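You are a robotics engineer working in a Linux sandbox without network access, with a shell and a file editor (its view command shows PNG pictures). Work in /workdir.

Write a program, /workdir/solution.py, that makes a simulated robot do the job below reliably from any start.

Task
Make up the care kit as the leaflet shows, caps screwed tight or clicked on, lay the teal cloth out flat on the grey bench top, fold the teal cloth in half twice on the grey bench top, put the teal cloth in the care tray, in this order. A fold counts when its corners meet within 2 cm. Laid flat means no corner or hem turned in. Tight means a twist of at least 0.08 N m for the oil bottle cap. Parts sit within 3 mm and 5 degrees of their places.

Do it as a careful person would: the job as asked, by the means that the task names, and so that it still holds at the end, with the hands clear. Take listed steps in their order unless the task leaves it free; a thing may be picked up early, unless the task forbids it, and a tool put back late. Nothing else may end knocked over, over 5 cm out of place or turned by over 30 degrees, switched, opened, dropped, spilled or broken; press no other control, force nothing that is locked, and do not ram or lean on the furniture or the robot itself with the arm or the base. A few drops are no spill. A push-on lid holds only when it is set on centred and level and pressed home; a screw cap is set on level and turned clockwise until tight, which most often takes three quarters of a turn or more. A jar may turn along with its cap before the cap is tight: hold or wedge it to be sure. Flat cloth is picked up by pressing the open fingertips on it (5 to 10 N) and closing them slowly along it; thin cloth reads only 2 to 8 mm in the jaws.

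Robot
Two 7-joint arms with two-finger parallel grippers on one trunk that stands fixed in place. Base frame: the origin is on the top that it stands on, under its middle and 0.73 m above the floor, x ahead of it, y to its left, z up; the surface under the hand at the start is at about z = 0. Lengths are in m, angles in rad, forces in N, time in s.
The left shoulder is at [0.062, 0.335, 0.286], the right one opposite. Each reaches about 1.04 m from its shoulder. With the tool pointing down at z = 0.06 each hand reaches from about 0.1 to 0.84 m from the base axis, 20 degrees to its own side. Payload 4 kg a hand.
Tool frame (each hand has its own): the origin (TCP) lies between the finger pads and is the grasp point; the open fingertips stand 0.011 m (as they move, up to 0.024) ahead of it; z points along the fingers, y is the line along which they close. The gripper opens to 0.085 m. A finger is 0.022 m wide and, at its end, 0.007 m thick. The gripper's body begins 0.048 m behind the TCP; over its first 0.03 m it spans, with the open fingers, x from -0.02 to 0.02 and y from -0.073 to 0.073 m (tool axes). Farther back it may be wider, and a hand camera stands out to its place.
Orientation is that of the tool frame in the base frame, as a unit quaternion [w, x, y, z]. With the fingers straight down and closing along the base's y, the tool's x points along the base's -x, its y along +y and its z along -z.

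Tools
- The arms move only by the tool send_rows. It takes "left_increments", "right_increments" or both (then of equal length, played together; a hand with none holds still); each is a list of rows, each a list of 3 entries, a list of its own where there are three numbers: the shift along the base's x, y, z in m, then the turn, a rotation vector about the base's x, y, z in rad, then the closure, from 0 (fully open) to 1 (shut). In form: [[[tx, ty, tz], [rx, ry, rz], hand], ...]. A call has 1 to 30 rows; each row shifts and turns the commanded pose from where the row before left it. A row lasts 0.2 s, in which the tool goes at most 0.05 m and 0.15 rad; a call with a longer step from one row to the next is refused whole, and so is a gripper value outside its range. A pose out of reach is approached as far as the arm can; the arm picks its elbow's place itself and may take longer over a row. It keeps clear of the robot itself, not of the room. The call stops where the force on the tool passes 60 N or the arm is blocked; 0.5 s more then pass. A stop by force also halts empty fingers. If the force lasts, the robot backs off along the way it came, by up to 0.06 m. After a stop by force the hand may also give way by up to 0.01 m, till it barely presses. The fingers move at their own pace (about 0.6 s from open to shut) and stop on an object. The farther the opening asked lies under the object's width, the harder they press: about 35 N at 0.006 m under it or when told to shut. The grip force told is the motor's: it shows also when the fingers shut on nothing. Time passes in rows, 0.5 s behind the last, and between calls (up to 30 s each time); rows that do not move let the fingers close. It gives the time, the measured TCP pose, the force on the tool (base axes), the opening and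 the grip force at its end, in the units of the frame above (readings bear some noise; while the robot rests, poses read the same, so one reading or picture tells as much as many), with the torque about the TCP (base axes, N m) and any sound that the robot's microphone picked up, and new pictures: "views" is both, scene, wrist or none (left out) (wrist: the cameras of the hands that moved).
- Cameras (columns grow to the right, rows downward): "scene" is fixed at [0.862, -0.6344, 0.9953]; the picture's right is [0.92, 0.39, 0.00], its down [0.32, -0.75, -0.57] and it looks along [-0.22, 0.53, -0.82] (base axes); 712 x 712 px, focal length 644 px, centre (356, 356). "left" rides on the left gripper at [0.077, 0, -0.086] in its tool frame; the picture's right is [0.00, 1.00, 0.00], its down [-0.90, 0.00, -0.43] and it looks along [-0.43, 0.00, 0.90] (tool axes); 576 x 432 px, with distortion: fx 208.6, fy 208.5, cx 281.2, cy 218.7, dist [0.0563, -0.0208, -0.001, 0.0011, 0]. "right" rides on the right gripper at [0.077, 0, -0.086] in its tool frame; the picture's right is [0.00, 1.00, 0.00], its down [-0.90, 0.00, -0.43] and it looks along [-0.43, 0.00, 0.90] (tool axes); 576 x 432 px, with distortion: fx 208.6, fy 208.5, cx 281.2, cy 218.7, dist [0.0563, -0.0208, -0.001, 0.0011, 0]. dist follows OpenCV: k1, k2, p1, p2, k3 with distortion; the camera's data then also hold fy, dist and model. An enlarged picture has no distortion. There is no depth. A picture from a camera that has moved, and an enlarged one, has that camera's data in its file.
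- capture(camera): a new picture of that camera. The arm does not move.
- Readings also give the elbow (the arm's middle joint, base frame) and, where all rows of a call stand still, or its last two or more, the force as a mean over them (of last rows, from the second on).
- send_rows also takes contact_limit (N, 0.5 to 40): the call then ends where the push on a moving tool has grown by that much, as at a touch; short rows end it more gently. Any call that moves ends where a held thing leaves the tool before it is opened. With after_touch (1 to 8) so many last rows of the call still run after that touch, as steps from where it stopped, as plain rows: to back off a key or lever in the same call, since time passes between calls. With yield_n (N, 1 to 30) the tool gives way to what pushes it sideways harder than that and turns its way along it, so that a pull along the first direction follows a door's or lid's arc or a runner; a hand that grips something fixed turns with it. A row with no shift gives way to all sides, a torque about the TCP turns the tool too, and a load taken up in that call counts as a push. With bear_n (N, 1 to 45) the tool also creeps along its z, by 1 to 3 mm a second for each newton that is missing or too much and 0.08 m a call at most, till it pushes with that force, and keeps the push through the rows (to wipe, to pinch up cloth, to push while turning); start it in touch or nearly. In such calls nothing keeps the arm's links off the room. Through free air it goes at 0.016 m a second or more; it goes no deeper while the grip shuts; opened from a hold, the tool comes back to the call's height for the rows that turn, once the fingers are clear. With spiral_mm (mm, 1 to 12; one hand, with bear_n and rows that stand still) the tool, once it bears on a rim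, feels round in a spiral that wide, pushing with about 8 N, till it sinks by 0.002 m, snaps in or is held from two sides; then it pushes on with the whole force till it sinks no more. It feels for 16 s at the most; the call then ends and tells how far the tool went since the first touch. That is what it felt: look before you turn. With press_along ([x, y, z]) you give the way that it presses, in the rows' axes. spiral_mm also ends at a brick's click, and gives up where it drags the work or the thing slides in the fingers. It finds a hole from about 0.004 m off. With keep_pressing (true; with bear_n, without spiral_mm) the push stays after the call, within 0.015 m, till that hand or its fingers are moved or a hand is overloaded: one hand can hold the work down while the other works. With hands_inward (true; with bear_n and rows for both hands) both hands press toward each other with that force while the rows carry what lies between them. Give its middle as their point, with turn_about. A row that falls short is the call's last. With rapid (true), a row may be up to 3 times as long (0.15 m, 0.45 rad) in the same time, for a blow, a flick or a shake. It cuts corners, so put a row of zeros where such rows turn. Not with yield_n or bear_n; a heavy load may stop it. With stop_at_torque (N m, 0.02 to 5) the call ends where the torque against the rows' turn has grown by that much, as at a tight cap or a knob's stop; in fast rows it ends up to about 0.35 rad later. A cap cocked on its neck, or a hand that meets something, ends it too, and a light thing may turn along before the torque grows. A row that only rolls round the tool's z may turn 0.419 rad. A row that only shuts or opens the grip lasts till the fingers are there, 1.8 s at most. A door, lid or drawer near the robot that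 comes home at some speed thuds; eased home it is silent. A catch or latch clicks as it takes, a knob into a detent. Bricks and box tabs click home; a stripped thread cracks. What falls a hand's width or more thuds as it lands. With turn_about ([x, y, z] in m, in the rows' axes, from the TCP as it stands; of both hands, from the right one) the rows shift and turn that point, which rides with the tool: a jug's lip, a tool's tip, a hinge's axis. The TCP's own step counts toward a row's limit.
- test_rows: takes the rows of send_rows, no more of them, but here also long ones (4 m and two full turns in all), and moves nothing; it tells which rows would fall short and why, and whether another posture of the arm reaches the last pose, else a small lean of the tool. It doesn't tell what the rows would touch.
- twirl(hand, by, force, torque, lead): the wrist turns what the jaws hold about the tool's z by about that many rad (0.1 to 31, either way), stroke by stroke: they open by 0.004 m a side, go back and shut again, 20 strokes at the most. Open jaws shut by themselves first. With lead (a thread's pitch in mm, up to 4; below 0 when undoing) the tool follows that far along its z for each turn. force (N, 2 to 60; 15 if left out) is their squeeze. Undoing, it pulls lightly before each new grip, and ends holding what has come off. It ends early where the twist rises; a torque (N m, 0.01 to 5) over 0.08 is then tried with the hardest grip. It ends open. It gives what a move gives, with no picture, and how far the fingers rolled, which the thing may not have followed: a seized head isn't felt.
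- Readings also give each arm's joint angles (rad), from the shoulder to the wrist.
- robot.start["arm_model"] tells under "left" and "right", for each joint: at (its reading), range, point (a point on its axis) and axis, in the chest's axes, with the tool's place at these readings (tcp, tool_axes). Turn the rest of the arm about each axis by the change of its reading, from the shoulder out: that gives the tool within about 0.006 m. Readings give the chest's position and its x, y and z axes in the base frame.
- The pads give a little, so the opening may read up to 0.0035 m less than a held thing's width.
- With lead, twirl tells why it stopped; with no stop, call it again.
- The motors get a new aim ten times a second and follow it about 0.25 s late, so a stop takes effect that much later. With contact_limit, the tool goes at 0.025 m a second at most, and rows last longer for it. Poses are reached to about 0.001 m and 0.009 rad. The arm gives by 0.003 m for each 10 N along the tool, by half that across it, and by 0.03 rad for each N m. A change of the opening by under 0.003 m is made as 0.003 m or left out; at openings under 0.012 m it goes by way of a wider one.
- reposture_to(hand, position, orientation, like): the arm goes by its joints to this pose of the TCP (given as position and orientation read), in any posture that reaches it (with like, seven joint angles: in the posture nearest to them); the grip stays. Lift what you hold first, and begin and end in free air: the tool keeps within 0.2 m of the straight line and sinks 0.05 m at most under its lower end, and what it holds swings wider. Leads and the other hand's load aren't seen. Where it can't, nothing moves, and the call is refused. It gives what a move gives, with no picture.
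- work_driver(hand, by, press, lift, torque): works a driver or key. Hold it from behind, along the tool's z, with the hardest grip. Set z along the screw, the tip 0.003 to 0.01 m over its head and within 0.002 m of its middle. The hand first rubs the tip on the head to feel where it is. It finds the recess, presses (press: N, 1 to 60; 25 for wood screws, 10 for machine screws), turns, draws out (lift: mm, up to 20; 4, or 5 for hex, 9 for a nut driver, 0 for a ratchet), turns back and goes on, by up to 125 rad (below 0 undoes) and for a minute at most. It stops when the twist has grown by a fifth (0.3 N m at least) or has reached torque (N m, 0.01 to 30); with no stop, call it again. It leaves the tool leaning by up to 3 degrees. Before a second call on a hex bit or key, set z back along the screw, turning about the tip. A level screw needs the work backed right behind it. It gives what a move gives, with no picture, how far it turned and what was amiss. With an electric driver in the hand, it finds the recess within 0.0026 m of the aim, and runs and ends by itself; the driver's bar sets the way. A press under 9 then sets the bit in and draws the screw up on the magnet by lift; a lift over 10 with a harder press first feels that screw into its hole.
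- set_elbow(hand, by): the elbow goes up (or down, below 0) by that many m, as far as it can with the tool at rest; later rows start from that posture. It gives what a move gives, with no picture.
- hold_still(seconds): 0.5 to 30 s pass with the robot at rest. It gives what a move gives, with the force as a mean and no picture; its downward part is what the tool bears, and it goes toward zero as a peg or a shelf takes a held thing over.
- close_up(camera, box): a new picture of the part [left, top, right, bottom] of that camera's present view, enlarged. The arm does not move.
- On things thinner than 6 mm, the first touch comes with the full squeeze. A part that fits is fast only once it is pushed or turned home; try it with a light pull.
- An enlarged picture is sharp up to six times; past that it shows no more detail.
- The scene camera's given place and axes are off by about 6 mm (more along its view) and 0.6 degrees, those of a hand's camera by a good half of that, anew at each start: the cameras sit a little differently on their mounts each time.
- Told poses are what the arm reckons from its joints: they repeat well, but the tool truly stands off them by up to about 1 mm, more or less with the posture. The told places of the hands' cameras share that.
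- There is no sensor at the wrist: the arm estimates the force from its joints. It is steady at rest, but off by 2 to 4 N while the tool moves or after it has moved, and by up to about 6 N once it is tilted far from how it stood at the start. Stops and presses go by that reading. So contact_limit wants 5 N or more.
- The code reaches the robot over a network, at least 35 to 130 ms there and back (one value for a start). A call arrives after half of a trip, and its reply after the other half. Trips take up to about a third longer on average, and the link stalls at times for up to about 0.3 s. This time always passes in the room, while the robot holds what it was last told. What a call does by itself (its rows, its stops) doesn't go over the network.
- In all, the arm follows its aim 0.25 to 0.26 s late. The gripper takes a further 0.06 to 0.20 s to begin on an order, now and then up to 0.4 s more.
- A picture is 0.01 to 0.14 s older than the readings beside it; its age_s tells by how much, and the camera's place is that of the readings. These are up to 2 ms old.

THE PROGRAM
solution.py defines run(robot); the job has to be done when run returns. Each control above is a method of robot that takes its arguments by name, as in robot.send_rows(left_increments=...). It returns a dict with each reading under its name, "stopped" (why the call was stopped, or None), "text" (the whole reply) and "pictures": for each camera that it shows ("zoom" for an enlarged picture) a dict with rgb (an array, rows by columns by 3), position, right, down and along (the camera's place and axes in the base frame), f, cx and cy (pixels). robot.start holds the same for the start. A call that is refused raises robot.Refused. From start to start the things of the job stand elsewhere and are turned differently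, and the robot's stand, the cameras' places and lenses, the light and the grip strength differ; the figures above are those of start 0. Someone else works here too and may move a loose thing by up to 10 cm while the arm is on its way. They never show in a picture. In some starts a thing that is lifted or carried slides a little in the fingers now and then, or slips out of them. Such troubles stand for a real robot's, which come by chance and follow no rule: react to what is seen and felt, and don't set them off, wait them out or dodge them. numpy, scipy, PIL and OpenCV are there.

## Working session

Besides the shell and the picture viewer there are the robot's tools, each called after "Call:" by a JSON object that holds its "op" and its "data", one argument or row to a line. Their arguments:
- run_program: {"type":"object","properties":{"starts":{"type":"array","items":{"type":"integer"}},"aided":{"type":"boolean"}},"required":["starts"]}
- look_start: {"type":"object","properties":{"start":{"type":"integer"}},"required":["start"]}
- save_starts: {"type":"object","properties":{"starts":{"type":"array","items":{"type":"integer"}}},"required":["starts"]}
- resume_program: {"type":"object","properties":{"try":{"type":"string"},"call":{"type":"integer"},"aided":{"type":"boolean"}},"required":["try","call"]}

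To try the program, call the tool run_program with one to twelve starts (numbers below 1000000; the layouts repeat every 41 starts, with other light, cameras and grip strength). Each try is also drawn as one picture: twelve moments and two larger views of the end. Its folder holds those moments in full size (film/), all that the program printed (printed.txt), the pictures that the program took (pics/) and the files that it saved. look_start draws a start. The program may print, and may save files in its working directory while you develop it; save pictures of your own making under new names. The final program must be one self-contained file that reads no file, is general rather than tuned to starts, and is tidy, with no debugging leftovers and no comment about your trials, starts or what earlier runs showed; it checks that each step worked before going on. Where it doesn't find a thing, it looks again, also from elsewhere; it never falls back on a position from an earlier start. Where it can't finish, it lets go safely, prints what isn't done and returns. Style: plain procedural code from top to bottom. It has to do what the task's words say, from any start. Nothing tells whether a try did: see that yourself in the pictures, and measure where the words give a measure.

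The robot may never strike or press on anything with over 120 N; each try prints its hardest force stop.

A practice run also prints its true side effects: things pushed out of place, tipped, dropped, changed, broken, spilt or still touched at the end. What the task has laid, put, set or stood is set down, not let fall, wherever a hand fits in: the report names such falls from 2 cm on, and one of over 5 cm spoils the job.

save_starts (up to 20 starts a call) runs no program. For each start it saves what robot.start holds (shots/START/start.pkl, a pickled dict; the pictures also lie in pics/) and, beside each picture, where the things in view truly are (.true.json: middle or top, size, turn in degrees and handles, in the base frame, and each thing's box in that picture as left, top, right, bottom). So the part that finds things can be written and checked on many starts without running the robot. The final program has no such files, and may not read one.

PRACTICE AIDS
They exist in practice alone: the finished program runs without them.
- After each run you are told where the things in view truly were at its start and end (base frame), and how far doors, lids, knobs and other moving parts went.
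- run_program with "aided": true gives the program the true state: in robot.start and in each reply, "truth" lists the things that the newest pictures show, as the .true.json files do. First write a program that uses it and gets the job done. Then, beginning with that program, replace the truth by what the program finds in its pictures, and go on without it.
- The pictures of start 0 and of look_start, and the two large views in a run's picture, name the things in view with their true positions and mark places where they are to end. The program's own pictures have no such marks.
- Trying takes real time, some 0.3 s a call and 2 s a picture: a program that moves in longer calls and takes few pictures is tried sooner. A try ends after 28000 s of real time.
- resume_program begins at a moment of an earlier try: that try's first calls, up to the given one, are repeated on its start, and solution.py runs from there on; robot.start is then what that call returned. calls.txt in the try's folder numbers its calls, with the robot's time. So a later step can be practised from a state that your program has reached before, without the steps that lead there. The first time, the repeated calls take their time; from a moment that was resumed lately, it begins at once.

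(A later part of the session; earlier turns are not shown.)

```bash
cd /workdir && cat src/c_cloth.py
```

```text
# ---------------------------------------------------------------- seeing the cloth

CLOTH = 0.293
EDGE = 0.739
BOTH_SIDES = dict(left=(0.065, 0.122), right=(0.065, -0.122))
RIGHT_REST = vec(0.42, -0.45, 0.28), down(-np.pi)


def free_middle():
    """The middle of the bench between the leaflet, the front edge and the tray."""
    c, R = S["tray"]
    return vec(0.548, min(-0.03, (c + np.vstack(TRAY_PIECES) @ R.T)[:, 1].min() - 0.19), 0)


def outline(v, centre, z):
    """The cloth's outline, counterclockwise with a point every millimetre."""
    mask, _ = plan_view(v, centre, 0.45, z, image=tinted(v, "cloth"))
    mask = cv2.morphologyEx((mask > 0.5).astype(np.uint8), cv2.MORPH_CLOSE, np.ones((5, 5), np.uint8))
    contours, _ = cv2.findContours(mask, cv2.RETR_EXTERNAL, cv2.CHAIN_APPROX_NONE)
    if not contours or max(map(cv2.contourArea, contours)) < 3000:
        return None
    P = (max(contours, key=cv2.contourArea)[:, 0, ::-1] + 0.5) * 0.001 - 0.45 + centre[:2]
    P = ndimage.gaussian_filter1d(P if spread(P) > 0 else P[::-1], 1.2, axis=0, mode="wrap")
    way = np.r_[0, np.cumsum(np.linalg.norm(np.roll(P, -1, 0) - P, axis=1))]
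    steps = np.arange(0, way[-1], 0.001)
    S["dbg"] = v
    return np.column_stack([np.interp(steps, way[:-1], P[:, 0]), np.interp(steps, way[:-1], P[:, 1]), 0 * steps])


def spread(P):
    """The share of the open cloth's area that an outline encloses."""
    return float(np.sum(P[:, 0] * np.roll(P[:, 1], -1) - P[:, 1] * np.roll(P[:, 0], -1))) / 2 / CLOTH ** 2


def part_hands():
    """Takes each hand to its own side, one at a time; by the joints where the straight way is barred."""
    for h in HANDS:
        high = at(S[h]["p"], max(S[h]["p"][2], 0.2))
        go(h, high, leaned(h, high, S[h]["R"]))
    for h in ("right", "left", "right"):
        if not done(go(h, vec(0.45, 0.45 * SIDE_OF[h], 0.33), down(-np.pi))):
            by_joints(h)


def look_at_cloth(centre=None, z=0.003):
    """The outline from above; looks again from elsewhere while the cloth is not wholly in view."""
    centre = free_middle() if centre is None else centre
    for shift in (0.25, -0.15, 0.4, 0):
        R = down(-np.pi, -0.11)
        p = hand_for_eye(vec(min(centre[0] + 0.025, 0.59), centre[1], 0.43), R)
        legs = ({h: (at(S[h]["p"], max(S[h]["p"][2], 0.2)),) for h in HANDS},
                {"left": (p, leaned("left", p, R, span=0.7), OPEN), "right": (*RIGHT_REST, OPEN)})
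        if not done(move(*legs)):
            part_hands()
            move(legs[1])
        v = snap("left", centre, 0.29, 0.0)
        P = outline(v, centre, z)
        if P is not None and in_picture(v, project(v, P), 6).all():
            S["lies_at"] = P.mean(0)
            S["dbgP"] = P
            return P
        centre = free_middle() + shift * EY if P is None else P.mean(0)
    raise Failed("the cloth was not found")


def turning(P, reach):
    before, after = P - np.roll(P, reach, 0), np.roll(P, -reach, 0) - P
    return np.arctan2(np.cross(before, after)[:, 2], (before * after).sum(1))


def vertices(P):
    turn = turning(P, 10) + turning(P, 22)
    return np.flatnonzero((turn == ndimage.maximum_filter1d(turn, 31, mode="wrap")) & (turn > 1.1))


def inward(P, i):
    return unit(unit(P[i - 40] - P[i]) + unit(P[(i + 40) % len(P)] - P[i]))


def four_sides(P):
    """Fits four straight sides to an outline. Gives their corners, counterclockwise, and how far it strays from them."""
    u = heading(np.radians(cv2.minAreaRect((P[:, :2] * 1000).astype(np.float32))[2]))
    w = np.cross(EZ, u)
    ends = [int(np.argmax(P @ d)) for d in (u + w, w - u, -u - w, u - w)]
    normals, offsets = [], []
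    for i, j in zip(ends, ends[1:] + ends[:1]):
        side = P[(i + np.arange((j - i) % len(P) + 2)) % len(P), :2]
        dx, dy, x, y = cv2.fitLine((1000 * side).astype(np.float32), cv2.DIST_L1, 0, 0.01, 0.01)[:, 0]
        normal = vec(dy, -dx) * np.sign(vec(dx, dy) @ (side[-1] - side[0]))
        normals.append(normal)
        offsets.append(normal @ vec(x, y) / 1000)
    normals, offsets = np.array(normals), np.array(offsets)
    K = np.array([at(np.linalg.lstsq(normals[[k - 1, k]], offsets[[k - 1, k]], rcond=None)[0], 0) for k in range(4)])
    return K, float(abs((P[:, :2] @ normals.T - offsets).max(1)).max())


def sides_of(K):
    return np.linalg.norm(np.roll(K, -1, 0) - K, axis=1)


def lies_flat(P, slack):
    """Whether the outline has the open cloth's sides and corners, but for so much."""
    K, stray = four_sides(P)
    cut = np.linalg.norm(P[:, None] - K, axis=2).min(0)
    trace("FLAT", slack, spread(P), sides_of(K), cut, stray)
    return sides_of(K).min() > CLOTH - 0.004 - slack and cut.max() < 0.75 * slack and stray < 0.005 + 0.5 * slack


def hems(P, trailing):
    """Scored pairs of the outline's vertices, the likeliest ends of a hem first: sharp, square, a hem apart and trailing."""
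    found, corners = [], vertices(P)
    sharp, skew = np.minimum(turning(P, 8), 1.4), abs(turning(P, 20) - 1.5)
    behind = ((P @ trailing).max() - P @ trailing) / np.ptp(P @ trailing)
    for i, j in itertools.permutations(corners, 2):
        arc = (i + np.arange((j - i) % len(P) + 1)) % len(P)
        if 0.13 < norm(P[j] - P[i]) < CLOTH + 0.015 and len(arc) < 420:
            bulge = np.ptp(P[arc] @ np.cross(EZ, unit(P[j] - P[i])))
            passed = sum(max(0, sharp[k] - 0.8) for k in corners if k in arc[1:-1])
            score = 1.9 * sharp[[i, j]].min() - 0.8 * skew[[i, j]].sum() - 1.4 * behind[[i, j]].min() - 17 * bulge
            found.append((score - 0.01 * abs(len(arc) - 1000 * CLOTH) - 0.4 * passed, i, j))
    return [hem for hem in sorted(found, reverse=True) if hem[0] > -1.5]


def well_on(P, p, step, closing, bite):
    """Steps on from p till both fingertips stand on the cloth; gives that place and the line to close along."""
    contour = (1000 * P[:, :2]).astype(np.float32)

    def depth(q):
        fingers = [1000 * (q + side * closing * (bite / 2 + 0.0035))[:2] for side in (-1, 1)]
        return min(7, *(cv2.pointPolygonTest(contour, tuple(finger), True) for finger in fingers))
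    return max((p + t * step for t in np.arange(0, 0.055, 0.001)), key=depth), closing


# ---------------------------------------------------------------- handling the cloth

def tips(h):
    return S[h]["p"] + reach_of_tips(S[h]["gap"]) * S[h]["R"][:, 2]


def holds(h):
    return 0.0006 < S[h]["gap"] < 0.02


def yaw_range(h, p):
    """The yaws that the last wrist joint allows at p, with some room."""
    middle = bearing(p - shoulder(h)) - np.pi * SIDE_OF[h]
    return middle - 2.72, middle + 2.72


def tips_at(h, p, yaw, gap=0.0, lean=0 * EZ, level=True):
    """The pose with the fingertips at p, leaned as asked and as the reach needs; level keeps the fingers at one height."""
    R = rot(lean) @ down(np.clip(yaw, *yaw_range(h, p)))
    R = leaned(h, p + 0.02 * EZ, R, R[:, 1] if level else None, 0.675)
    return p + EZ * 0.011 * abs(R[2, 0]) - reach_of_tips(gap) * R[:, 2], R, gap


def easy_yaw(h, p, closing, turn=0.0, later=None, outward=0 * EZ):
    """Of the two yaws that close the fingers along a line, the one that suits the wrist now and after a turn."""
    def cost(yaw):
        over = [abs(a - np.clip(a, *yaw_range(h, q))) for a, q in ((yaw, p), (yaw + turn, p if later is None else later))]
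        return 2 * over[0] + over[1] + heading(yaw) @ outward
    return min(bearing(closing) + np.pi * np.arange(-3.5, 4), key=cost)


def making_way(h, out, yaw, splay=0.0):
    """A lean round the closing line that splays a hand from its fellow, and takes the nearer one out of the other arm's way."""
    across = heading(yaw + np.pi / 2)
    return across * ((np.cross(EZ, out) * splay - 0.3 * SIDE_OF[h] * EX * min(out[0], 0) ** 2) @ across)


def fits(poses):
    """Whether hands in these poses are over the bench, in reach and clear of the things and of each other."""
    points = [p + 0.005 * EZ + hand_points(gap) @ R.T for p, R, gap in poses.values()]
    if len(points) == 2 and np.linalg.norm(points[0][:, None] - points[1], axis=2).min() < 0.02:
        return False
    if max(hand[:12, 0].max() for hand in points) > EDGE:
        return False
    return room(np.vstack(points), ["bench"]) > 0.006 and all(arm_span(h, p, R) < 0.695 for h, (p, R, _) in poses.items())


def arms_apart(poses):
    """How far, seen from above, either wrist keeps from the other arm."""
    wrists = {h: p - 0.31 * R[:, 2] for h, (p, R, _) in poses.items()}
    return min(np.linalg.norm((np.linspace(shoulder(h), wrists[h], 40) - wrists[other])[:, :2], axis=1).min()
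               for h, other in (HANDS, HANDS[::-1]))


def lean_of(poses):
    return max(np.arccos(-R[2, 2]) for _, R, _ in poses.values())


def handy(poses):
    """Whether both hands can work the cloth in these poses: about upright, and with their arms apart."""
    return lean_of(poses) < 0.45 and arms_apart(poses) > 0.095 and fits(poses)


def way_onto(poses):
    """Legs that turn the hands while they are high and well apart, and then set them down."""
    return [{h: (p + vec(0, 0.08 * SIDE_OF[h], 0.17), R, gap) for h, (p, R, gap) in poses.items()},
            {h: (p + 0.07 * EZ, R, gap) for h, (p, R, gap) in poses.items()}, poses]


def raise_elbow():
    """Keeps the left upper arm above the leaflet."""
    note(S["robot"].set_elbow(hand="left", by=0.15))


def lift_off(hands):
    move({h: (S[h]["p"] + 0.08 * EZ,) for h in hands}, {h: (S[h]["p"] + vec(0, 0.05 * SIDE_OF[h], 0.19),) for h in hands})


def unpinch(slides, gap):
    """Opens the fingers while they press and slide, so that they smooth the pleats out, and lifts off."""
    move({**{h: () for h in slides}, "rows": 2},
         {**{h: (S[h]["p"] + shift, None, gap) for h, shift in slides.items()}, "rows": round(gap / 0.008), "ease": True},
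         {"rows": 1}, bear_n=5)
    lift_off(slides)


def pinch(poses, slides, force=7):
    """Presses the open fingers on the cloth, shuts them slowly as the hands slide, and lets go unless each then holds."""
    if not done(move(*way_onto(poses))):
        return False
    bite = max(gap for _, _, gap in poses.values())
    steps = [{h: (p + slides[h] * (1 - gap / bite), None, gap) for h, (p, _, _) in poses.items()}
             for gap in (*np.linspace(bite, 0.015, round(bite / 0.006 - 1.5)), 0)]
    move({"rows": 3}, *steps, {"rows": 2}, bear_n=force)
    pressed = {h: (S[h]["p"] + 0.002 * EZ,) for h in poses}
    move({h: (S[h]["p"] + 0.014 * EZ,) for h in poses}, {"rows": 1})
    trace("GAPS", [S[h]["gap"] for h in poses], [S[h]["force"] for h in poses], bite, force)
    if all(map(holds, poses)):
        return True
    move(pressed)
    unpinch({h: -shift for h, shift in slides.items()}, bite)
    return False


def laying(way, end, run_up):
    """A way to lay the hanging cloth down, and the pinches' path for it as points and speeds."""
    steps = ((0.262 + run_up, 0.288, 0.12), (0.232 + run_up / 2, 0.233, 0.24), (0.045 + run_up / 7, 0.042, 0.18),
             (-0.002, 0.026, 0.14), (0, 0, 0.05))
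    return way, [(end - back * way + z * EZ, speed) for back, z, speed in steps]


def scraping(y):
    """As laying, but the trailing hem is drawn over the bench's front edge, which turns its curled corners out."""
    steps = ((-0.089, 0.29, 0.15), (0.026, 0.29, 0.12), (0.026, 0.205, 0.12), (-0.119, 0.186, 0.2), (-0.184, 0.123, 0.2),
             (-0.219, 0.045, 0.2), (-0.326, 0.03, 0.14), (-0.324, 0.004, 0.05))
    return -EX, [(vec(EDGE + x, y, z), speed) for x, z, speed in steps]


def grip_pose(stroke, h, p, turn=0.0, gap=0.0, level=True):
    yaw = stroke["yaws"][h] + turn
    return tips_at(h, p, yaw, gap, making_way(h, SIDE_OF[h] * heading(stroke["line"] + turn), yaw, stroke["splay"]), level)


def abreast(stroke, middle, share=1.0, speed=0.18):
    """A leg that brings the two pinches either side of middle, with a share of the stroke's turn made."""
    turn, level = share * stroke["turn"], share == 0 or middle[2] < 0.04
    half = heading(stroke["line"] + turn) * stroke["span"] / 2
    return {"speed": speed, **{h: grip_pose(stroke, h, middle + side * half, turn, 0.0, level) for h, side in SIDE_OF.items()}}


def plan_stroke(holds_on, goals, bite):
    """Plans to pinch the cloth with both hands and lay it down elsewhere, the pinched edge leading.

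    holds_on: choices of two grips, each a point and the line to close along, and of the side that is to lead.
    goals: choices of the way to lay it, with the path. The hands slide so that the inner fingers stay put as they shut.
    """
    strokes = []
    for (grips, outer), order, (way, path) in itertools.product(holds_on, (1, -1), goals):
        ends, closings = zip(*grips[::order])
        line, span = np.pi / 2 + wrap(bearing(ends[0] - ends[1]) - np.pi / 2), norm(ends[0] - ends[1])
        outer = heading(line + np.pi / 2) * np.sign(outer @ heading(line + np.pi / 2))
        turn = wrap(bearing(way) - bearing(outer))
        if max(abs(line - np.pi / 2), abs(line + turn - np.pi / 2)) > 2.05:
            continue
        stroke = dict(line=line, turn=turn, way=way, path=path, bite=bite, splay=0.09 * (span < 0.17), closings={}, yaws={}, poses={})
        for h, p, closing in zip(HANDS, ends, closings):
            out = SIDE_OF[h] * heading(line)
            later = path[-1][0] + rot(EZ * turn) @ out * span / 2
            stroke["closings"][h] = -closing if closing @ out < -0.3 else closing
            stroke["yaws"][h] = easy_yaw(h, p, closing, turn, later, out * (4 if stroke["splay"] else 0.1))
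            stroke["poses"][h] = grip_pose(stroke, h, p + 0.003 * EZ, gap=bite)
        gathered = sum(abs(closing @ heading(line)) for closing in closings) * bite / 2
        share = min(1, max(span - 0.156, 0.002) / (gathered + 1e-6))
        stroke["slides"] = {h: -share * closing * bite / 2 for h, closing in stroke["closings"].items()}
        stroke.update(start=(sum(ends) + sum(stroke["slides"].values())) / 2, gathered=gathered,
                      span=max(span - gathered, min(span, 0.157)) - 0.004)
        if handy(stroke["poses"]):
            lean, apart = lean_of(stroke["poses"]), arms_apart(stroke["poses"])
            strokes.append((abs(turn) + 3 * lean + 0.5 * abs(line + turn - np.pi / 2) + 20 * max(0, 0.15 - apart), stroke))
    for _, stroke in sorted(strokes, key=lambda s: s[0]):
        marks = [abreast(stroke, at(p, max(p[2], 0.055))) for p, _ in (stroke["path"][1], stroke["path"][-1])]
        if reachable(*way_onto(stroke["poses"]), abreast(stroke, at(stroke["start"], 0.15), 0), *marks):
            trace("STROKE", _, np.degrees([stroke["line"], stroke["turn"], *stroke["yaws"].values()]).round(), stroke["span"], stroke["way"], len(stroke["path"]))
            return stroke
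    return None


def pull_taut(stroke, limit):
    """Draws the hands slowly apart, up to a span or till the cloth is taut, and leaves it just so."""
    for _ in range(4):
        span = norm(tips("left") - tips("right"))
        if span > limit - 0.004 or not all(map(holds, HANDS)):
            break
        before = S["right"]["force"][1] - S["left"]["force"][1]
        rows = int((limit - span) / 0.004) + 1
        move({**{h: (S[h]["p"] + side * EY * (limit - span) / 2,) for h, side in SIDE_OF.items()}, "rows": rows}, contact_limit=3.5)
        if S["right"]["force"][1] - S["left"]["force"][1] > max(before + 2, 3):
            span = norm(tips("left") - tips("right")) - 0.008
            break
    trace("SPAN", stroke["span"], limit, span, S["left"]["force"], S["right"]["force"])
    stroke["span"] = span


def put_down(stroke):
    """Ends a stroke that went wrong, where it began or where it was to end, with both hands empty."""
    trace("PUTDOWN")
    raise_elbow()
    middle = (tips("left") + tips("right")) / 2
    if middle[2] < 0.17 and norm((middle - stroke["start"])[:2]) < 0.015:
        legs = [abreast(stroke, at(stroke["start"], z), 0) for z in (middle[2], 0.012)]
    else:
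        legs = [abreast(stroke, stroke["path"][-1][0] + 0.012 * EZ)]
    any(done(move(*legs)) for _ in range(3))
    move({h: (None, None, stroke["bite"]) for h in HANDS})
    lift_off(HANDS)


def lift_and_lay(stroke, limit):
    """Lifts what is pinched, widens it up to a limit and lays it along the stroke's path; tells whether that went through."""
    start, (first, speed), (end, _) = stroke["start"], stroke["path"][0], stroke["path"][-1]
    midway = at(end + 0.55 * (first - end), first[2])
    legs = [abreast(stroke, at(start, z), 0, 0.15) for z in (0.03, min(midway[2], 0.15))]
    legs += [abreast(stroke, at(start + t * (midway - start), midway[2]), t) for t in (0.33, 0.67, 1)]
    if done(move(*legs)) and all(map(holds, HANDS)):
        if limit > stroke["span"]:
            pull_taut(stroke, limit)
        if done(move(abreast(stroke, first, 1, speed), {"rows": 3})) and all(map(holds, HANDS)):
            trace("stage", "hang", at(first, first[2] / 2), first[2] / 2 + 0.1)
            if done(move(*[abreast(stroke, p, 1, speed) for p, speed in stroke["path"][1:]])):
                S["trailing"] = -stroke["way"]
                trace("stage", "laid", end - 0.08 * stroke["way"], 0.2)
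                return True
    put_down(stroke)
    return False


# ---------------------------------------------------------------- opening the cloth

def brush_out(P):
    """Brushes each corner that is turned in outward, with shut fingers just above the cloth; gives the outline then."""
    K = four_sides(P)[0]
    cuts = np.linalg.norm(P[:, None] - K, axis=2).min(0)
    for corner, cut in zip(K[cuts > 0.01], cuts[cuts > 0.01]):
        out = unit(corner - K.mean(0))
        for h in HANDS:
            yaw = easy_yaw(h, corner, out)
            first, last = ({h: tips_at(h, corner + way * out + 0.0035 * EZ, yaw)} for way in (-2 * cut - 0.022, 0.004))
            if all(fits(poses) and lean_of(poses) < 0.3 for poses in (first, last)):
                trace("BRUSH", h, corner, cut)
                go(*(("left", vec(0.45, 0.4, 0.33)) if h == "right" else ("right", RIGHT_REST[0])))
                move(*way_onto(first), {**last, "speed": 0.05})
                lift_off([h])
                break
    if cuts.max() > 0.01:
        P = look_at_cloth()
        show(P, [], "brushed")
    return P


def smooth_out(P):
    """Strokes two corners at a time flat and draws them apart, as long as a side or a diagonal is short."""
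    tried = []
    for _ in range(7):
        if P[:, 0].min() < 0.368 and slide(corners_from(P, EX)[1], free_middle() + EX * CLOTH / 2, BOTH_SIDES, 0.0):
            P = look_at_cloth()
            show(P, [], "centred")
        K = four_sides(P)[0]
        C, ins = P[np.linalg.norm(P[:, None] - K, axis=2).argmin(0)], np.array([unit(K.mean(0) - corner) for corner in K])
        if not lies_flat(P, 0.036) or np.linalg.norm(C - K, axis=1).max() > 0.012:
            break
        pulls = [(CLOTH - norm(C[k] - C[k - 1]), k, k - 1) for k in range(4)]
        pulls += [((norm(K[k + 1] - K[k - 1]) - norm(K[k] - K[k + 2])) / 2, k, k + 2) for k in (0, 1)]
        for short, i, j in sorted(pulls, reverse=True):
            mark = np.r_[K[i] + K[j], abs(K[i] - K[j]), 0.3 * np.sign(np.prod((K[i] - K[j])[:2])) * (j - i == 2)]
            if short < 0.006:
                return P
            if sum(norm(mark - other) < 0.1 for other in tried) > (short > 0.012):
                continue
            tried.append(mark)
            legs, outs = stroking(C[[i, j]], ins[[i, j]])
            trace("SMOOTH", short, i, j, bool(legs))
            if legs and done(move(*legs)):
                pull = min(short, 0.03) / 2 + 0.003 * (j - i != 2)
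                move({"rows": 3}, {**{h: (S[h]["p"] + out * pull,) for h, out in outs.items()}, "speed": 0.025}, bear_n=5)
                lift_off(HANDS)
                P = look_at_cloth()
                show(P, [], "smoothed")
                break
        else:
            break
    return P


def stroking(corners, ins):
    """Legs that stroke shut fingers out to two corners, just above the cloth, and for each hand the way out from the other."""
    leftward = vec(-0.3 * np.sign(corners[:, 1].sum()), 1, 0)
    for order in sorted(([0, 1], [1, 0]), key=lambda order: -corners[order[0]] @ leftward):
        outs = {h: side * unit(np.subtract(*corners[order])) for h, side in SIDE_OF.items()}
        yaws = {h: easy_yaw(h, p, outs[h]) for h, p in zip(HANDS, corners[order])}
        first, last = ({h: tips_at(h, p + 0.004 * EZ, yaws[h], 0.0, making_way(h, outs[h], yaws[h]))
                        for h, p in zip(HANDS, (corners + inset * ins)[order])} for inset in (0.036, 0.014))
        legs = [*way_onto(first), {**last, "speed": 0.05}]
        if outs["left"][1] > -0.45 and handy(last) and reachable(*legs):
            return legs, outs
    return None, None


def by_one_hand(grips, bite, force):
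    """Hangs the cloth from the first of these grips that suits a hand and draws it out on the free bench; tells whether it held."""
    options = [{h: tips_at(h, at(p, 0.006 + 0.008 * in_compartment(p)), easy_yaw(h, p, closing), bite)}
               for (p, closing), h in itertools.product(grips, HANDS[::-1])]
    poses = next(filter(fits, sorted(options, key=lambda poses: lean_of(poses) > 0.3)), None)
    if not poses:
        return False
    (h, (p, _, _)), = poses.items()
    show(S["dbgP"], [p], "one")
    if h == "right":
        go("left", vec(0.4, 0.55, 0.33))
    if not pinch(poses, {h: 0 * EZ}, force):
        return False
    middle, yaw = free_middle() - 0.02 * EX, yaw_of(S[h]["R"])
    later = easy_yaw(h, p, S[h]["R"][:, 1], outward=-9 * heading(yaw))
    first, last = (-0.2, 0.12) if h == "left" else (0.17, -0.13 if S[h]["gap"] > 0.003 else -0.21)
    move(*[{h: tips_at(h, q, later, level=False), "speed": 0.18}
           for q in (at(p, 0.3), middle + vec(0, first, 0.38), middle + vec(0, last, 0.015))])
    go(h, gap=0.04)
    lift_off([h])
    S["trailing"] = -SIDE_OF[h] * EY
    return True


def by_a_point(P, attempt):
    """Grips for one hand on the points that stick out farthest."""
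    points = sorted(vertices(P), key=lambda k: -norm(P[k] - P.mean(0)) + 0.3 * P[k, 1] + 0.03 * np.sin(attempt * k))
    return [well_on(P, P[k], inward(P, k), inward(P, k), 0.052) for k in (*points, *range(0, len(P), 50))]


def peel():
    """Draws a folded cloth open by its top layer, which a narrow pinch inside the loose corner takes alone."""
    P = look_at_cloth(S["lies_at"])
    K, stray = four_sides(P)
    if spread(P) < 0.6 and stray < 0.025:
        k = np.argmax(K @ S["loose"])
        sides = unit(K[k - 1] - K[k]), unit(K[k - 3] - K[k])
        grips = [(K[k] + inset * sum(sides), side) for inset in (0.037, 0.05, 0.07) for side in sides]
        trace("PEEL", K[k])
        any(by_one_hand(grips, bite, force) for bite, force in ((0.036, 5), (0.042, 6), (0.05, 7)))


def by_the_ends(P, bite):
    """Grips on the far ends of a heap. One keeps well beside the corner there, so that the two flaps hang unequal."""
    few = np.arange(0, len(P), 4)
    far = np.linalg.norm(P[few, None] - P[few], axis=2)
    i, j = sorted(few[list(np.unravel_index(np.argmax(far), far.shape))], key=lambda k: P[k] @ S["trailing"])
    tip = np.argmax(turning(P, 8) * (np.linalg.norm(P - P[j], axis=1) < 0.08))
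    beside = np.argmax(np.linalg.norm(P - P[i], axis=1) * (np.linalg.norm(P - P[tip], axis=1) > 0.07))
    head = well_on(P, P[i], inward(P, i), -inward(P, i), bite)
    goals = [laying(way, free_middle() + 0.098 * way + vec(0, -0.04, 0.004), 0.046) for way in (EX, -EX)]
    for k in (beside, j) if turning(P, 8)[tip] > 0.95 else (j,):
        along = unit(P[(k + 20) % len(P)] - P[k - 20])
        into = np.cross(EZ, along)
        for closing in (along, -into) if turning(P, 20)[k] < 0.8 else (-into, along):
            grips = [head, well_on(P, P[k] + 0.015 * into, into, closing, bite)]
            yield [(grips, side * np.cross(P[k] - P[i], EZ)) for side in (1, -1)], goals


def by_a_hem(P, bite, skip):
    """Grips on the ends of the likeliest hems, best closing along the hem and laid over the bench's edge."""
    middle, found, options = free_middle(), hems(P, S["trailing"])[:4], []
    goals = (scraping(middle[1]), 0), (laying(EX, middle + vec(0.133, 0, 0.004), 0.056), 0.4 if spread(P) > 0.7 else 0.1)
    for rank, (score, i, j) in enumerate(found):
        u = unit(P[j] - P[i])
        w = np.cross(EZ, u)
        ends = [((well_on(P, P[k] + 0.015 * w, d, -d, bite), 0), (well_on(P, P[k] + 0.015 * d, w, -w, bite), 0.25))
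                for k, d in ((i, u), (j, -u))]
        for choice in itertools.product(*ends, goals):
            (a, b, goal), costs = zip(*choice)
            options.append((sum(costs) - score + 9 * (rank < skip % len(found)), [([a, b], -w)], [goal]))
    return [option[1:] for option in sorted(options, key=lambda option: option[0])]


def open_cloth(patience):
    """Lifts and lays the cloth by its likeliest hem till it lies flat; gives its outline then.

    patience: how often it may lie nearly flat before a wrinkle is let pass.
    """
    heaped, best, stale, misses = True, 0.0, 0, 0
    for attempt in range(40):
        P = look_at_cloth()
        if lies_flat(P, 0.036):
            show(P, [], "near")
            P = smooth_out(brush_out(P))
            if lies_flat(P, 0.009 + 0.0015 * max(0, -patience)):
                return P
            patience -= 1
        area = spread(P)
        if not misses:
            best, stale = (area, 0) if area > best + 0.06 else (best, stale + 1)
        heaped = heaped and area < 0.45 or area < 0.25
        bite = 0.052 if heaped else 0.04 + 0.006 * min(misses, 2)
        choices = by_the_ends(P, bite) if heaped else by_a_hem(P, bite, misses // 2)
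        strokes = (plan_stroke(*choice, bite) for choice in choices)
        stuck = stale > (1 + 2 * (best > 0.7) if area < 0.68 else 5) or misses > 3
        stroke = None if stuck else next(filter(None, strokes), None)
        if not stroke:
            by_one_hand(by_a_point(P, attempt), 0.052, 7)
            heaped, best, stale, misses = True, 0.0, 0, 0
            continue
        show(P, [p for p, _, _ in stroke["poses"].values()], "ends" if heaped else "hem" if stroke["way"][0] > 0 else "scr")
        if not pinch(stroke["poses"], stroke["slides"]):
            misses += 1
            continue
        limit = CLOTH - 0.03 - 1.75 * stroke["gathered"] if area > 0.7 else 0.3
        stroke["span"] = max(min(0.155, stroke["span"]), min(stroke["span"], limit))
        if lift_and_lay(stroke, limit):
            unpinch({h: rot(EZ * stroke["turn"]) @ d * (bite / 2 + 0.006) for h, d in stroke["closings"].items()}, bite)
        heaped, misses = False, 0
    raise Failed("the cloth would not lie flat")
```

```bash
cd /workdir && cat src/a_core.py
```

```text
import itertools
from contextlib import suppress

import numpy as np
import cv2
from scipy import ndimage
from scipy.spatial.transform import Rotation

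HANDS = ("left", "right")
EX, EY, EZ = np.eye(3)
OPEN = 0.085
SIDE_OF = {"left": 1, "right": -1}
S = {}


class Failed(Exception):
    """A step could not be done."""


# ---------------------------------------------------------------- geometry

def vec(*a):
    return np.array(a, float)


def norm(v):
    return float(np.linalg.norm(v))


def unit(v):
    return np.asarray(v, float) / max(norm(v), 1e-12)


def rot(v):
    return cv2.Rodrigues(np.array(v, float))[0]


def rotvec(R):
    return Rotation.from_matrix(R).as_rotvec()


def wrap(a):
    return (a + np.pi) % (2 * np.pi) - np.pi


def heading(a):
    return vec(np.cos(a), np.sin(a), 0)


def bearing(v):
    return float(np.arctan2(v[1], v[0]))


def at(p, z):
    return vec(p[0], p[1], z)


def frame(z, y):
    """Axes (as columns) with the given z and with y as near to the given one as can be."""
    z = unit(z)
    x = unit(np.cross(y, z))
    return np.column_stack([x, np.cross(z, x), z])


def down(yaw, lean=0.0):
    """Tool pointing down, its camera looking along the heading yaw; lean swings the fingers that way."""
    return frame(-EZ * np.cos(lean) + heading(yaw) * np.sin(lean), heading(yaw + np.pi / 2))


def yaw_of(R):
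    return bearing(R[:, 1]) - np.pi / 2


# ---------------------------------------------------------------- motion

def note(reply):
    """Keeps the readings of a reply, and what was heard."""
    S["heard"] += " ".join(line for line in reply.get("text", "").split("\n") if line.startswith("heard"))
    for h in HANDS:
        if h + "_position" in reply:
            w, x, y, z = reply[h + "_orientation"]
            S[h].update(p=vec(*reply[h + "_position"]), R=Rotation.from_quat([x, y, z, w]).as_matrix(),
                        gap=reply[h + "_finger_gap"], force=vec(*reply[h + "_contact_force"]),
                        q=vec(*reply[h + "_joint angles"]), squeeze=reply[h + "_grip_force"], elbow=vec(*reply[h + "_elbow"]))
    return reply


def resync(h):
    """Takes the measured pose as the commanded one."""
    S[h].update(aim=S[h]["p"].copy(), aim_R=S[h]["R"].copy())


def begin(robot):
    S.update(robot=robot, first=robot.start, left={}, right={}, scene={}, things={}, placed=[], held=None, heard="")
    note(robot.start)
    for h in HANDS:
        S[h]["grip"] = closure(S[h]["gap"])
        resync(h)


def closure(gap):
    return float(np.clip(1 - gap / OPEN, 0, 1))


def reach_of_tips(gap):
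    """How far the fingertips stand ahead of the TCP."""
    return 0.024 - 0.013 * (gap / OPEN) ** 2.6


def shoulder(h):
    return vec(0.06, 0.33 * SIDE_OF[h], 0.286)


def turn_between(h, p0, R0, roll, p1, R1):
    """Splits a turn into a swing of the tool's z and a roll round it that the last wrist joint allows."""
    axis = np.cross(R0[:, 2], R1[:, 2])
    swing = unit(axis) * np.arctan2(norm(axis), R0[:, 2] @ R1[:, 2])
    twist = float(rotvec((rot(swing) @ R0).T @ R1)[2])
    swept = wrap(bearing(p1 - 0.31 * R1[:, 2] - shoulder(h)) - bearing(p0 - 0.31 * R0[:, 2] - shoulder(h)))
    ends = [(roll + SIDE_OF[h] * (t + swept), t) for t in (twist, twist - 2 * np.pi, twist + 2 * np.pi)]
    end, twist = min(ends, key=lambda e: 20 * max(0, abs(e[0]) - 3.0) + abs(e[1]))
    return swing, twist, end


def roll_along(h, poses):
    """The largest angle of the last wrist joint, and all its turning, on a way through these poses."""
    p, R, roll = S[h]["aim"], S[h]["aim_R"], S[h]["q"][6]
    most, turns = 0.0, []
    for p1, R1 in poses:
        _, twist, roll = turn_between(h, p, R, roll, p1, R1)
        p, R, most = p1, R1, max(most, abs(roll))
        turns.append(abs(twist))
    return most, turns


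def arm_span(h, p, R):
    """From the shoulder to the wrist."""
    return norm(p - 0.31 * R[:, 2] - shoulder(h))


def leaned(h, p, R, axis=None, span=0.69):
    """The axes R, leaned no more than it takes to reach p with a bent elbow."""
    if axis is None:
        axis = unit(np.cross(p - shoulder(h), EZ))
    options = [rot(axis * a) @ R for a in sorted(np.radians(np.arange(-40, 41, 2)), key=abs)]
    return min(options, key=lambda option: max(arm_span(h, p, option), span))


def rows_for(legs, coarse=False):
    """Poses for legs such as {"left": (position, axes, gap), "speed": m a second}; None keeps what is.

    With "direct" a hand rolls the short way whatever its wrist's angle; with "ease" its fingers move by degrees.
    """
    hands = [h for h in HANDS if any(h in leg for leg in legs)]
    state = {h: [S[h]["aim"], S[h]["aim_R"], S[h]["grip"], S[h]["q"][6]] for h in hands}
    poses = {h: [] for h in hands}
    for leg in legs:
        parts, n = {}, leg.get("rows", 1)
        for h in hands:
            p0, R0, g0, roll = state[h]
            p1, R1, gap = (tuple(leg.get(h, ())) + (None,) * 3)[:3]
            p1, R1 = (p0 if p1 is None else vec(*p1)), (R0 if R1 is None else R1)
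            g1 = g0 if gap is None else closure(gap)
            swing, twist, roll = turn_between(h, p0, R0, 0.0 if leg.get("direct") else roll, p1, R1)
            n = max(n, norm(p1 - p0) / (0.2 * leg.get("speed", 0.24)), np.hypot(norm(swing), twist) / 0.147)
            parts[h], state[h] = (p0, p1, R0, swing, twist, g0, g1), [p1, R1, g1, roll]
        n = int(np.ceil(min(n / 6, 4) if coarse else n - 1e-6))
        for h, (p0, p1, R0, swing, twist, g0, g1) in parts.items():
            for t in np.arange(1, n + 1) / n:
                g = g0 + t * (g1 - g0) if leg.get("ease") else g1
                poses[h].append((p0 + t * (p1 - p0), rot(t * swing) @ R0 @ rot(EZ * t * twist), g))
    return poses


def increments(poses):
    rows = {}
    for h, path in poses.items():
        before = [(S[h]["aim"], S[h]["aim_R"], 0)] + path
        rows[h + "_increments"] = [[(p - p0).tolist(), rotvec(R @ R0.T).tolist(), float(np.clip(g, 0, 1))]
                                   for (p0, R0, _), (p, R, g) in zip(before, path)]
    return rows


def reachable(*legs):
    with suppress(S["robot"].Refused):
        return "fall short" not in S["robot"].test_rows(**increments(rows_for(legs, coarse=True)))["text"]
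    return False


def miss(h):
    """How far the hand is from its commanded pose, a turn counting as the way it makes 0.15 m off."""
    return max(norm(S[h]["p"] - S[h]["aim"]), 0.15 * norm(rotvec(S[h]["R"] @ S[h]["aim_R"].T)))


def move(*legs, **options):
    """Plays the legs one after the other; gives the last reply, with "done" if nothing stopped them."""
    poses = rows_for(legs)
    count = len(next(iter(poses.values())))
    for first in range(0, count, 30):
        part = {h: path[first:first + 30] for h, path in poses.items()}
        reply = note(S["robot"].send_rows(**increments(part), **options))
        for h, path in part.items():
            S[h].update(zip(("aim", "aim_R", "grip"), path[-1]))
        if not reply["stopped"] and "bear_n" not in options and max(map(miss, part)) > 0.003:
            reply = note(S["robot"].send_rows(**increments({h: path[-1:] for h, path in part.items()})))
        reply["done"] = not reply["stopped"] and ("bear_n" in options or max(map(miss, part)) < 0.014)
        trace("move", reply, poses)
        for h in part:
            if reply["stopped"] or "bear_n" in options or (miss(h) > 0.002 and norm(S[h]["force"]) < 8):
                resync(h)
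        if not reply["done"]:
            break
    return reply


def done(reply):
    return reply["done"]


def go(h, p=None, R=None, gap=None, speed=0.24, **options):
    return move({h: (p, R, gap), "speed": speed}, **options)


# ---------------------------------------------------------------- pictures

def view_of(camera, pic):
    """A picture with its camera's place, corrected by what is known of the mount."""
    v = dict(rgb=pic["rgb"], camera=camera, f=pic["f"], fy=pic.get("fy", pic["f"]), cx=pic["cx"], cy=pic["cy"],
             dist=pic.get("dist"), told_p=vec(*pic["position"]),
             told_R=Rotation.from_matrix(np.column_stack([pic["right"], pic["down"], pic["along"]])).as_matrix())
    if camera in HANDS:
        v.update(tcp=S[camera]["p"].copy(), tool=S[camera]["R"].copy(), gap=S[camera]["gap"])
    return mounted(v, S[camera].get("mount", np.zeros(6)))


def mounted(v, mount):
    return dict(v, p=v["told_p"] + v["told_R"] @ mount[:3], R=v["told_R"] @ rot(mount[3:]))


def project(v, points):
    q = (np.asarray(points, float) - v["p"]) @ v["R"]
    z = np.maximum(q[..., 2], 1e-3)
    x, y = q[..., 0] / z, q[..., 1] / z
    if v["dist"] is not None:
        k1, k2, p1, p2, _ = v["dist"]
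        r2 = np.minimum(x * x + y * y, 3.0)
        s = 1 + k1 * r2 + k2 * r2 * r2
        x, y = x * s + 2 * p1 * x * y + p2 * (r2 + 2 * x * x), y * s + p1 * (r2 + 2 * y * y) + 2 * p2 * x * y
    return np.stack([v["f"] * x + v["cx"] - 0.5, v["fy"] * y + v["cy"] - 0.5], -1)


def camera_now(camera):
    """The camera's whole view as it stands now, without a picture."""
    first = S["first"]
    v = view_of(camera, first["pictures"][camera])
    if camera in HANDS:
        w, x, y, z = first[camera + "_orientation"]
        turn = S[camera]["R"] @ Rotation.from_quat([x, y, z, w]).as_matrix().T
        v["told_p"] = S[camera]["p"] + turn @ (v["told_p"] - vec(*first[camera + "_position"]))
        v["told_R"] = turn @ v["told_R"]
    return mounted(v, np.zeros(6))


def snap(camera, centre, radius, height=None):
    """An enlarged picture of a ball round centre, or of a drum of that half height."""
    v = camera_now(camera)
    if height is None:
        across = frame(centre - v["p"], v["R"][:, 1])
        rim = [centre + radius * across @ heading(a) for a in np.arange(12) * np.pi / 6]
    else:
        rim = [centre + radius * heading(a) + EZ * z for a in np.arange(12) * np.pi / 6 for z in (-height, height)]
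    uv = project(v, rim)
    size = vec(v["rgb"].shape[1], v["rgb"].shape[0])
    low, high = np.clip(uv.min(0), 0, size), np.clip(uv.max(0), 0, size)
    half = np.minimum(np.maximum((high - low) / 2, size / 12), size / 2)
    middle = np.clip((low + high) / 2, half, size - half)
    box = [int(round(b)) for b in (*(middle - half), *(middle + half))]
    reply = note(S["robot"].close_up(camera=camera, box=box))
    v = view_of(camera, reply["pictures"]["zoom"])
    trace("snap", reply, v)
    return v


def hand_for_eye(eye, R):
    """Where the TCP has to be for the hand's camera to be at eye."""
    return vec(*eye) - R @ vec(0.077, 0, -0.086)


def plan_view(v, centre, half, z=0.0, pitch=0.001, image=None):
    """The picture redrawn on the level z: rows run along x, columns along y. Also gives what was in view."""
    n = int(round(2 * half / pitch))
    steps = (np.arange(n) + 0.5) * pitch - half
    x, y = np.meshgrid(centre[0] + steps, centre[1] + steps, indexing="ij")
    uv = project(v, np.stack([x, y, np.full_like(x, z)], -1)).astype(np.float32)
    image = v["rgb"] if image is None else image
    seen = cv2.remap(np.ones(image.shape[:2], np.uint8), uv[..., 0], uv[..., 1], cv2.INTER_NEAREST) > 0
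    return cv2.remap(image, uv[..., 0], uv[..., 1], cv2.INTER_LINEAR), seen
```

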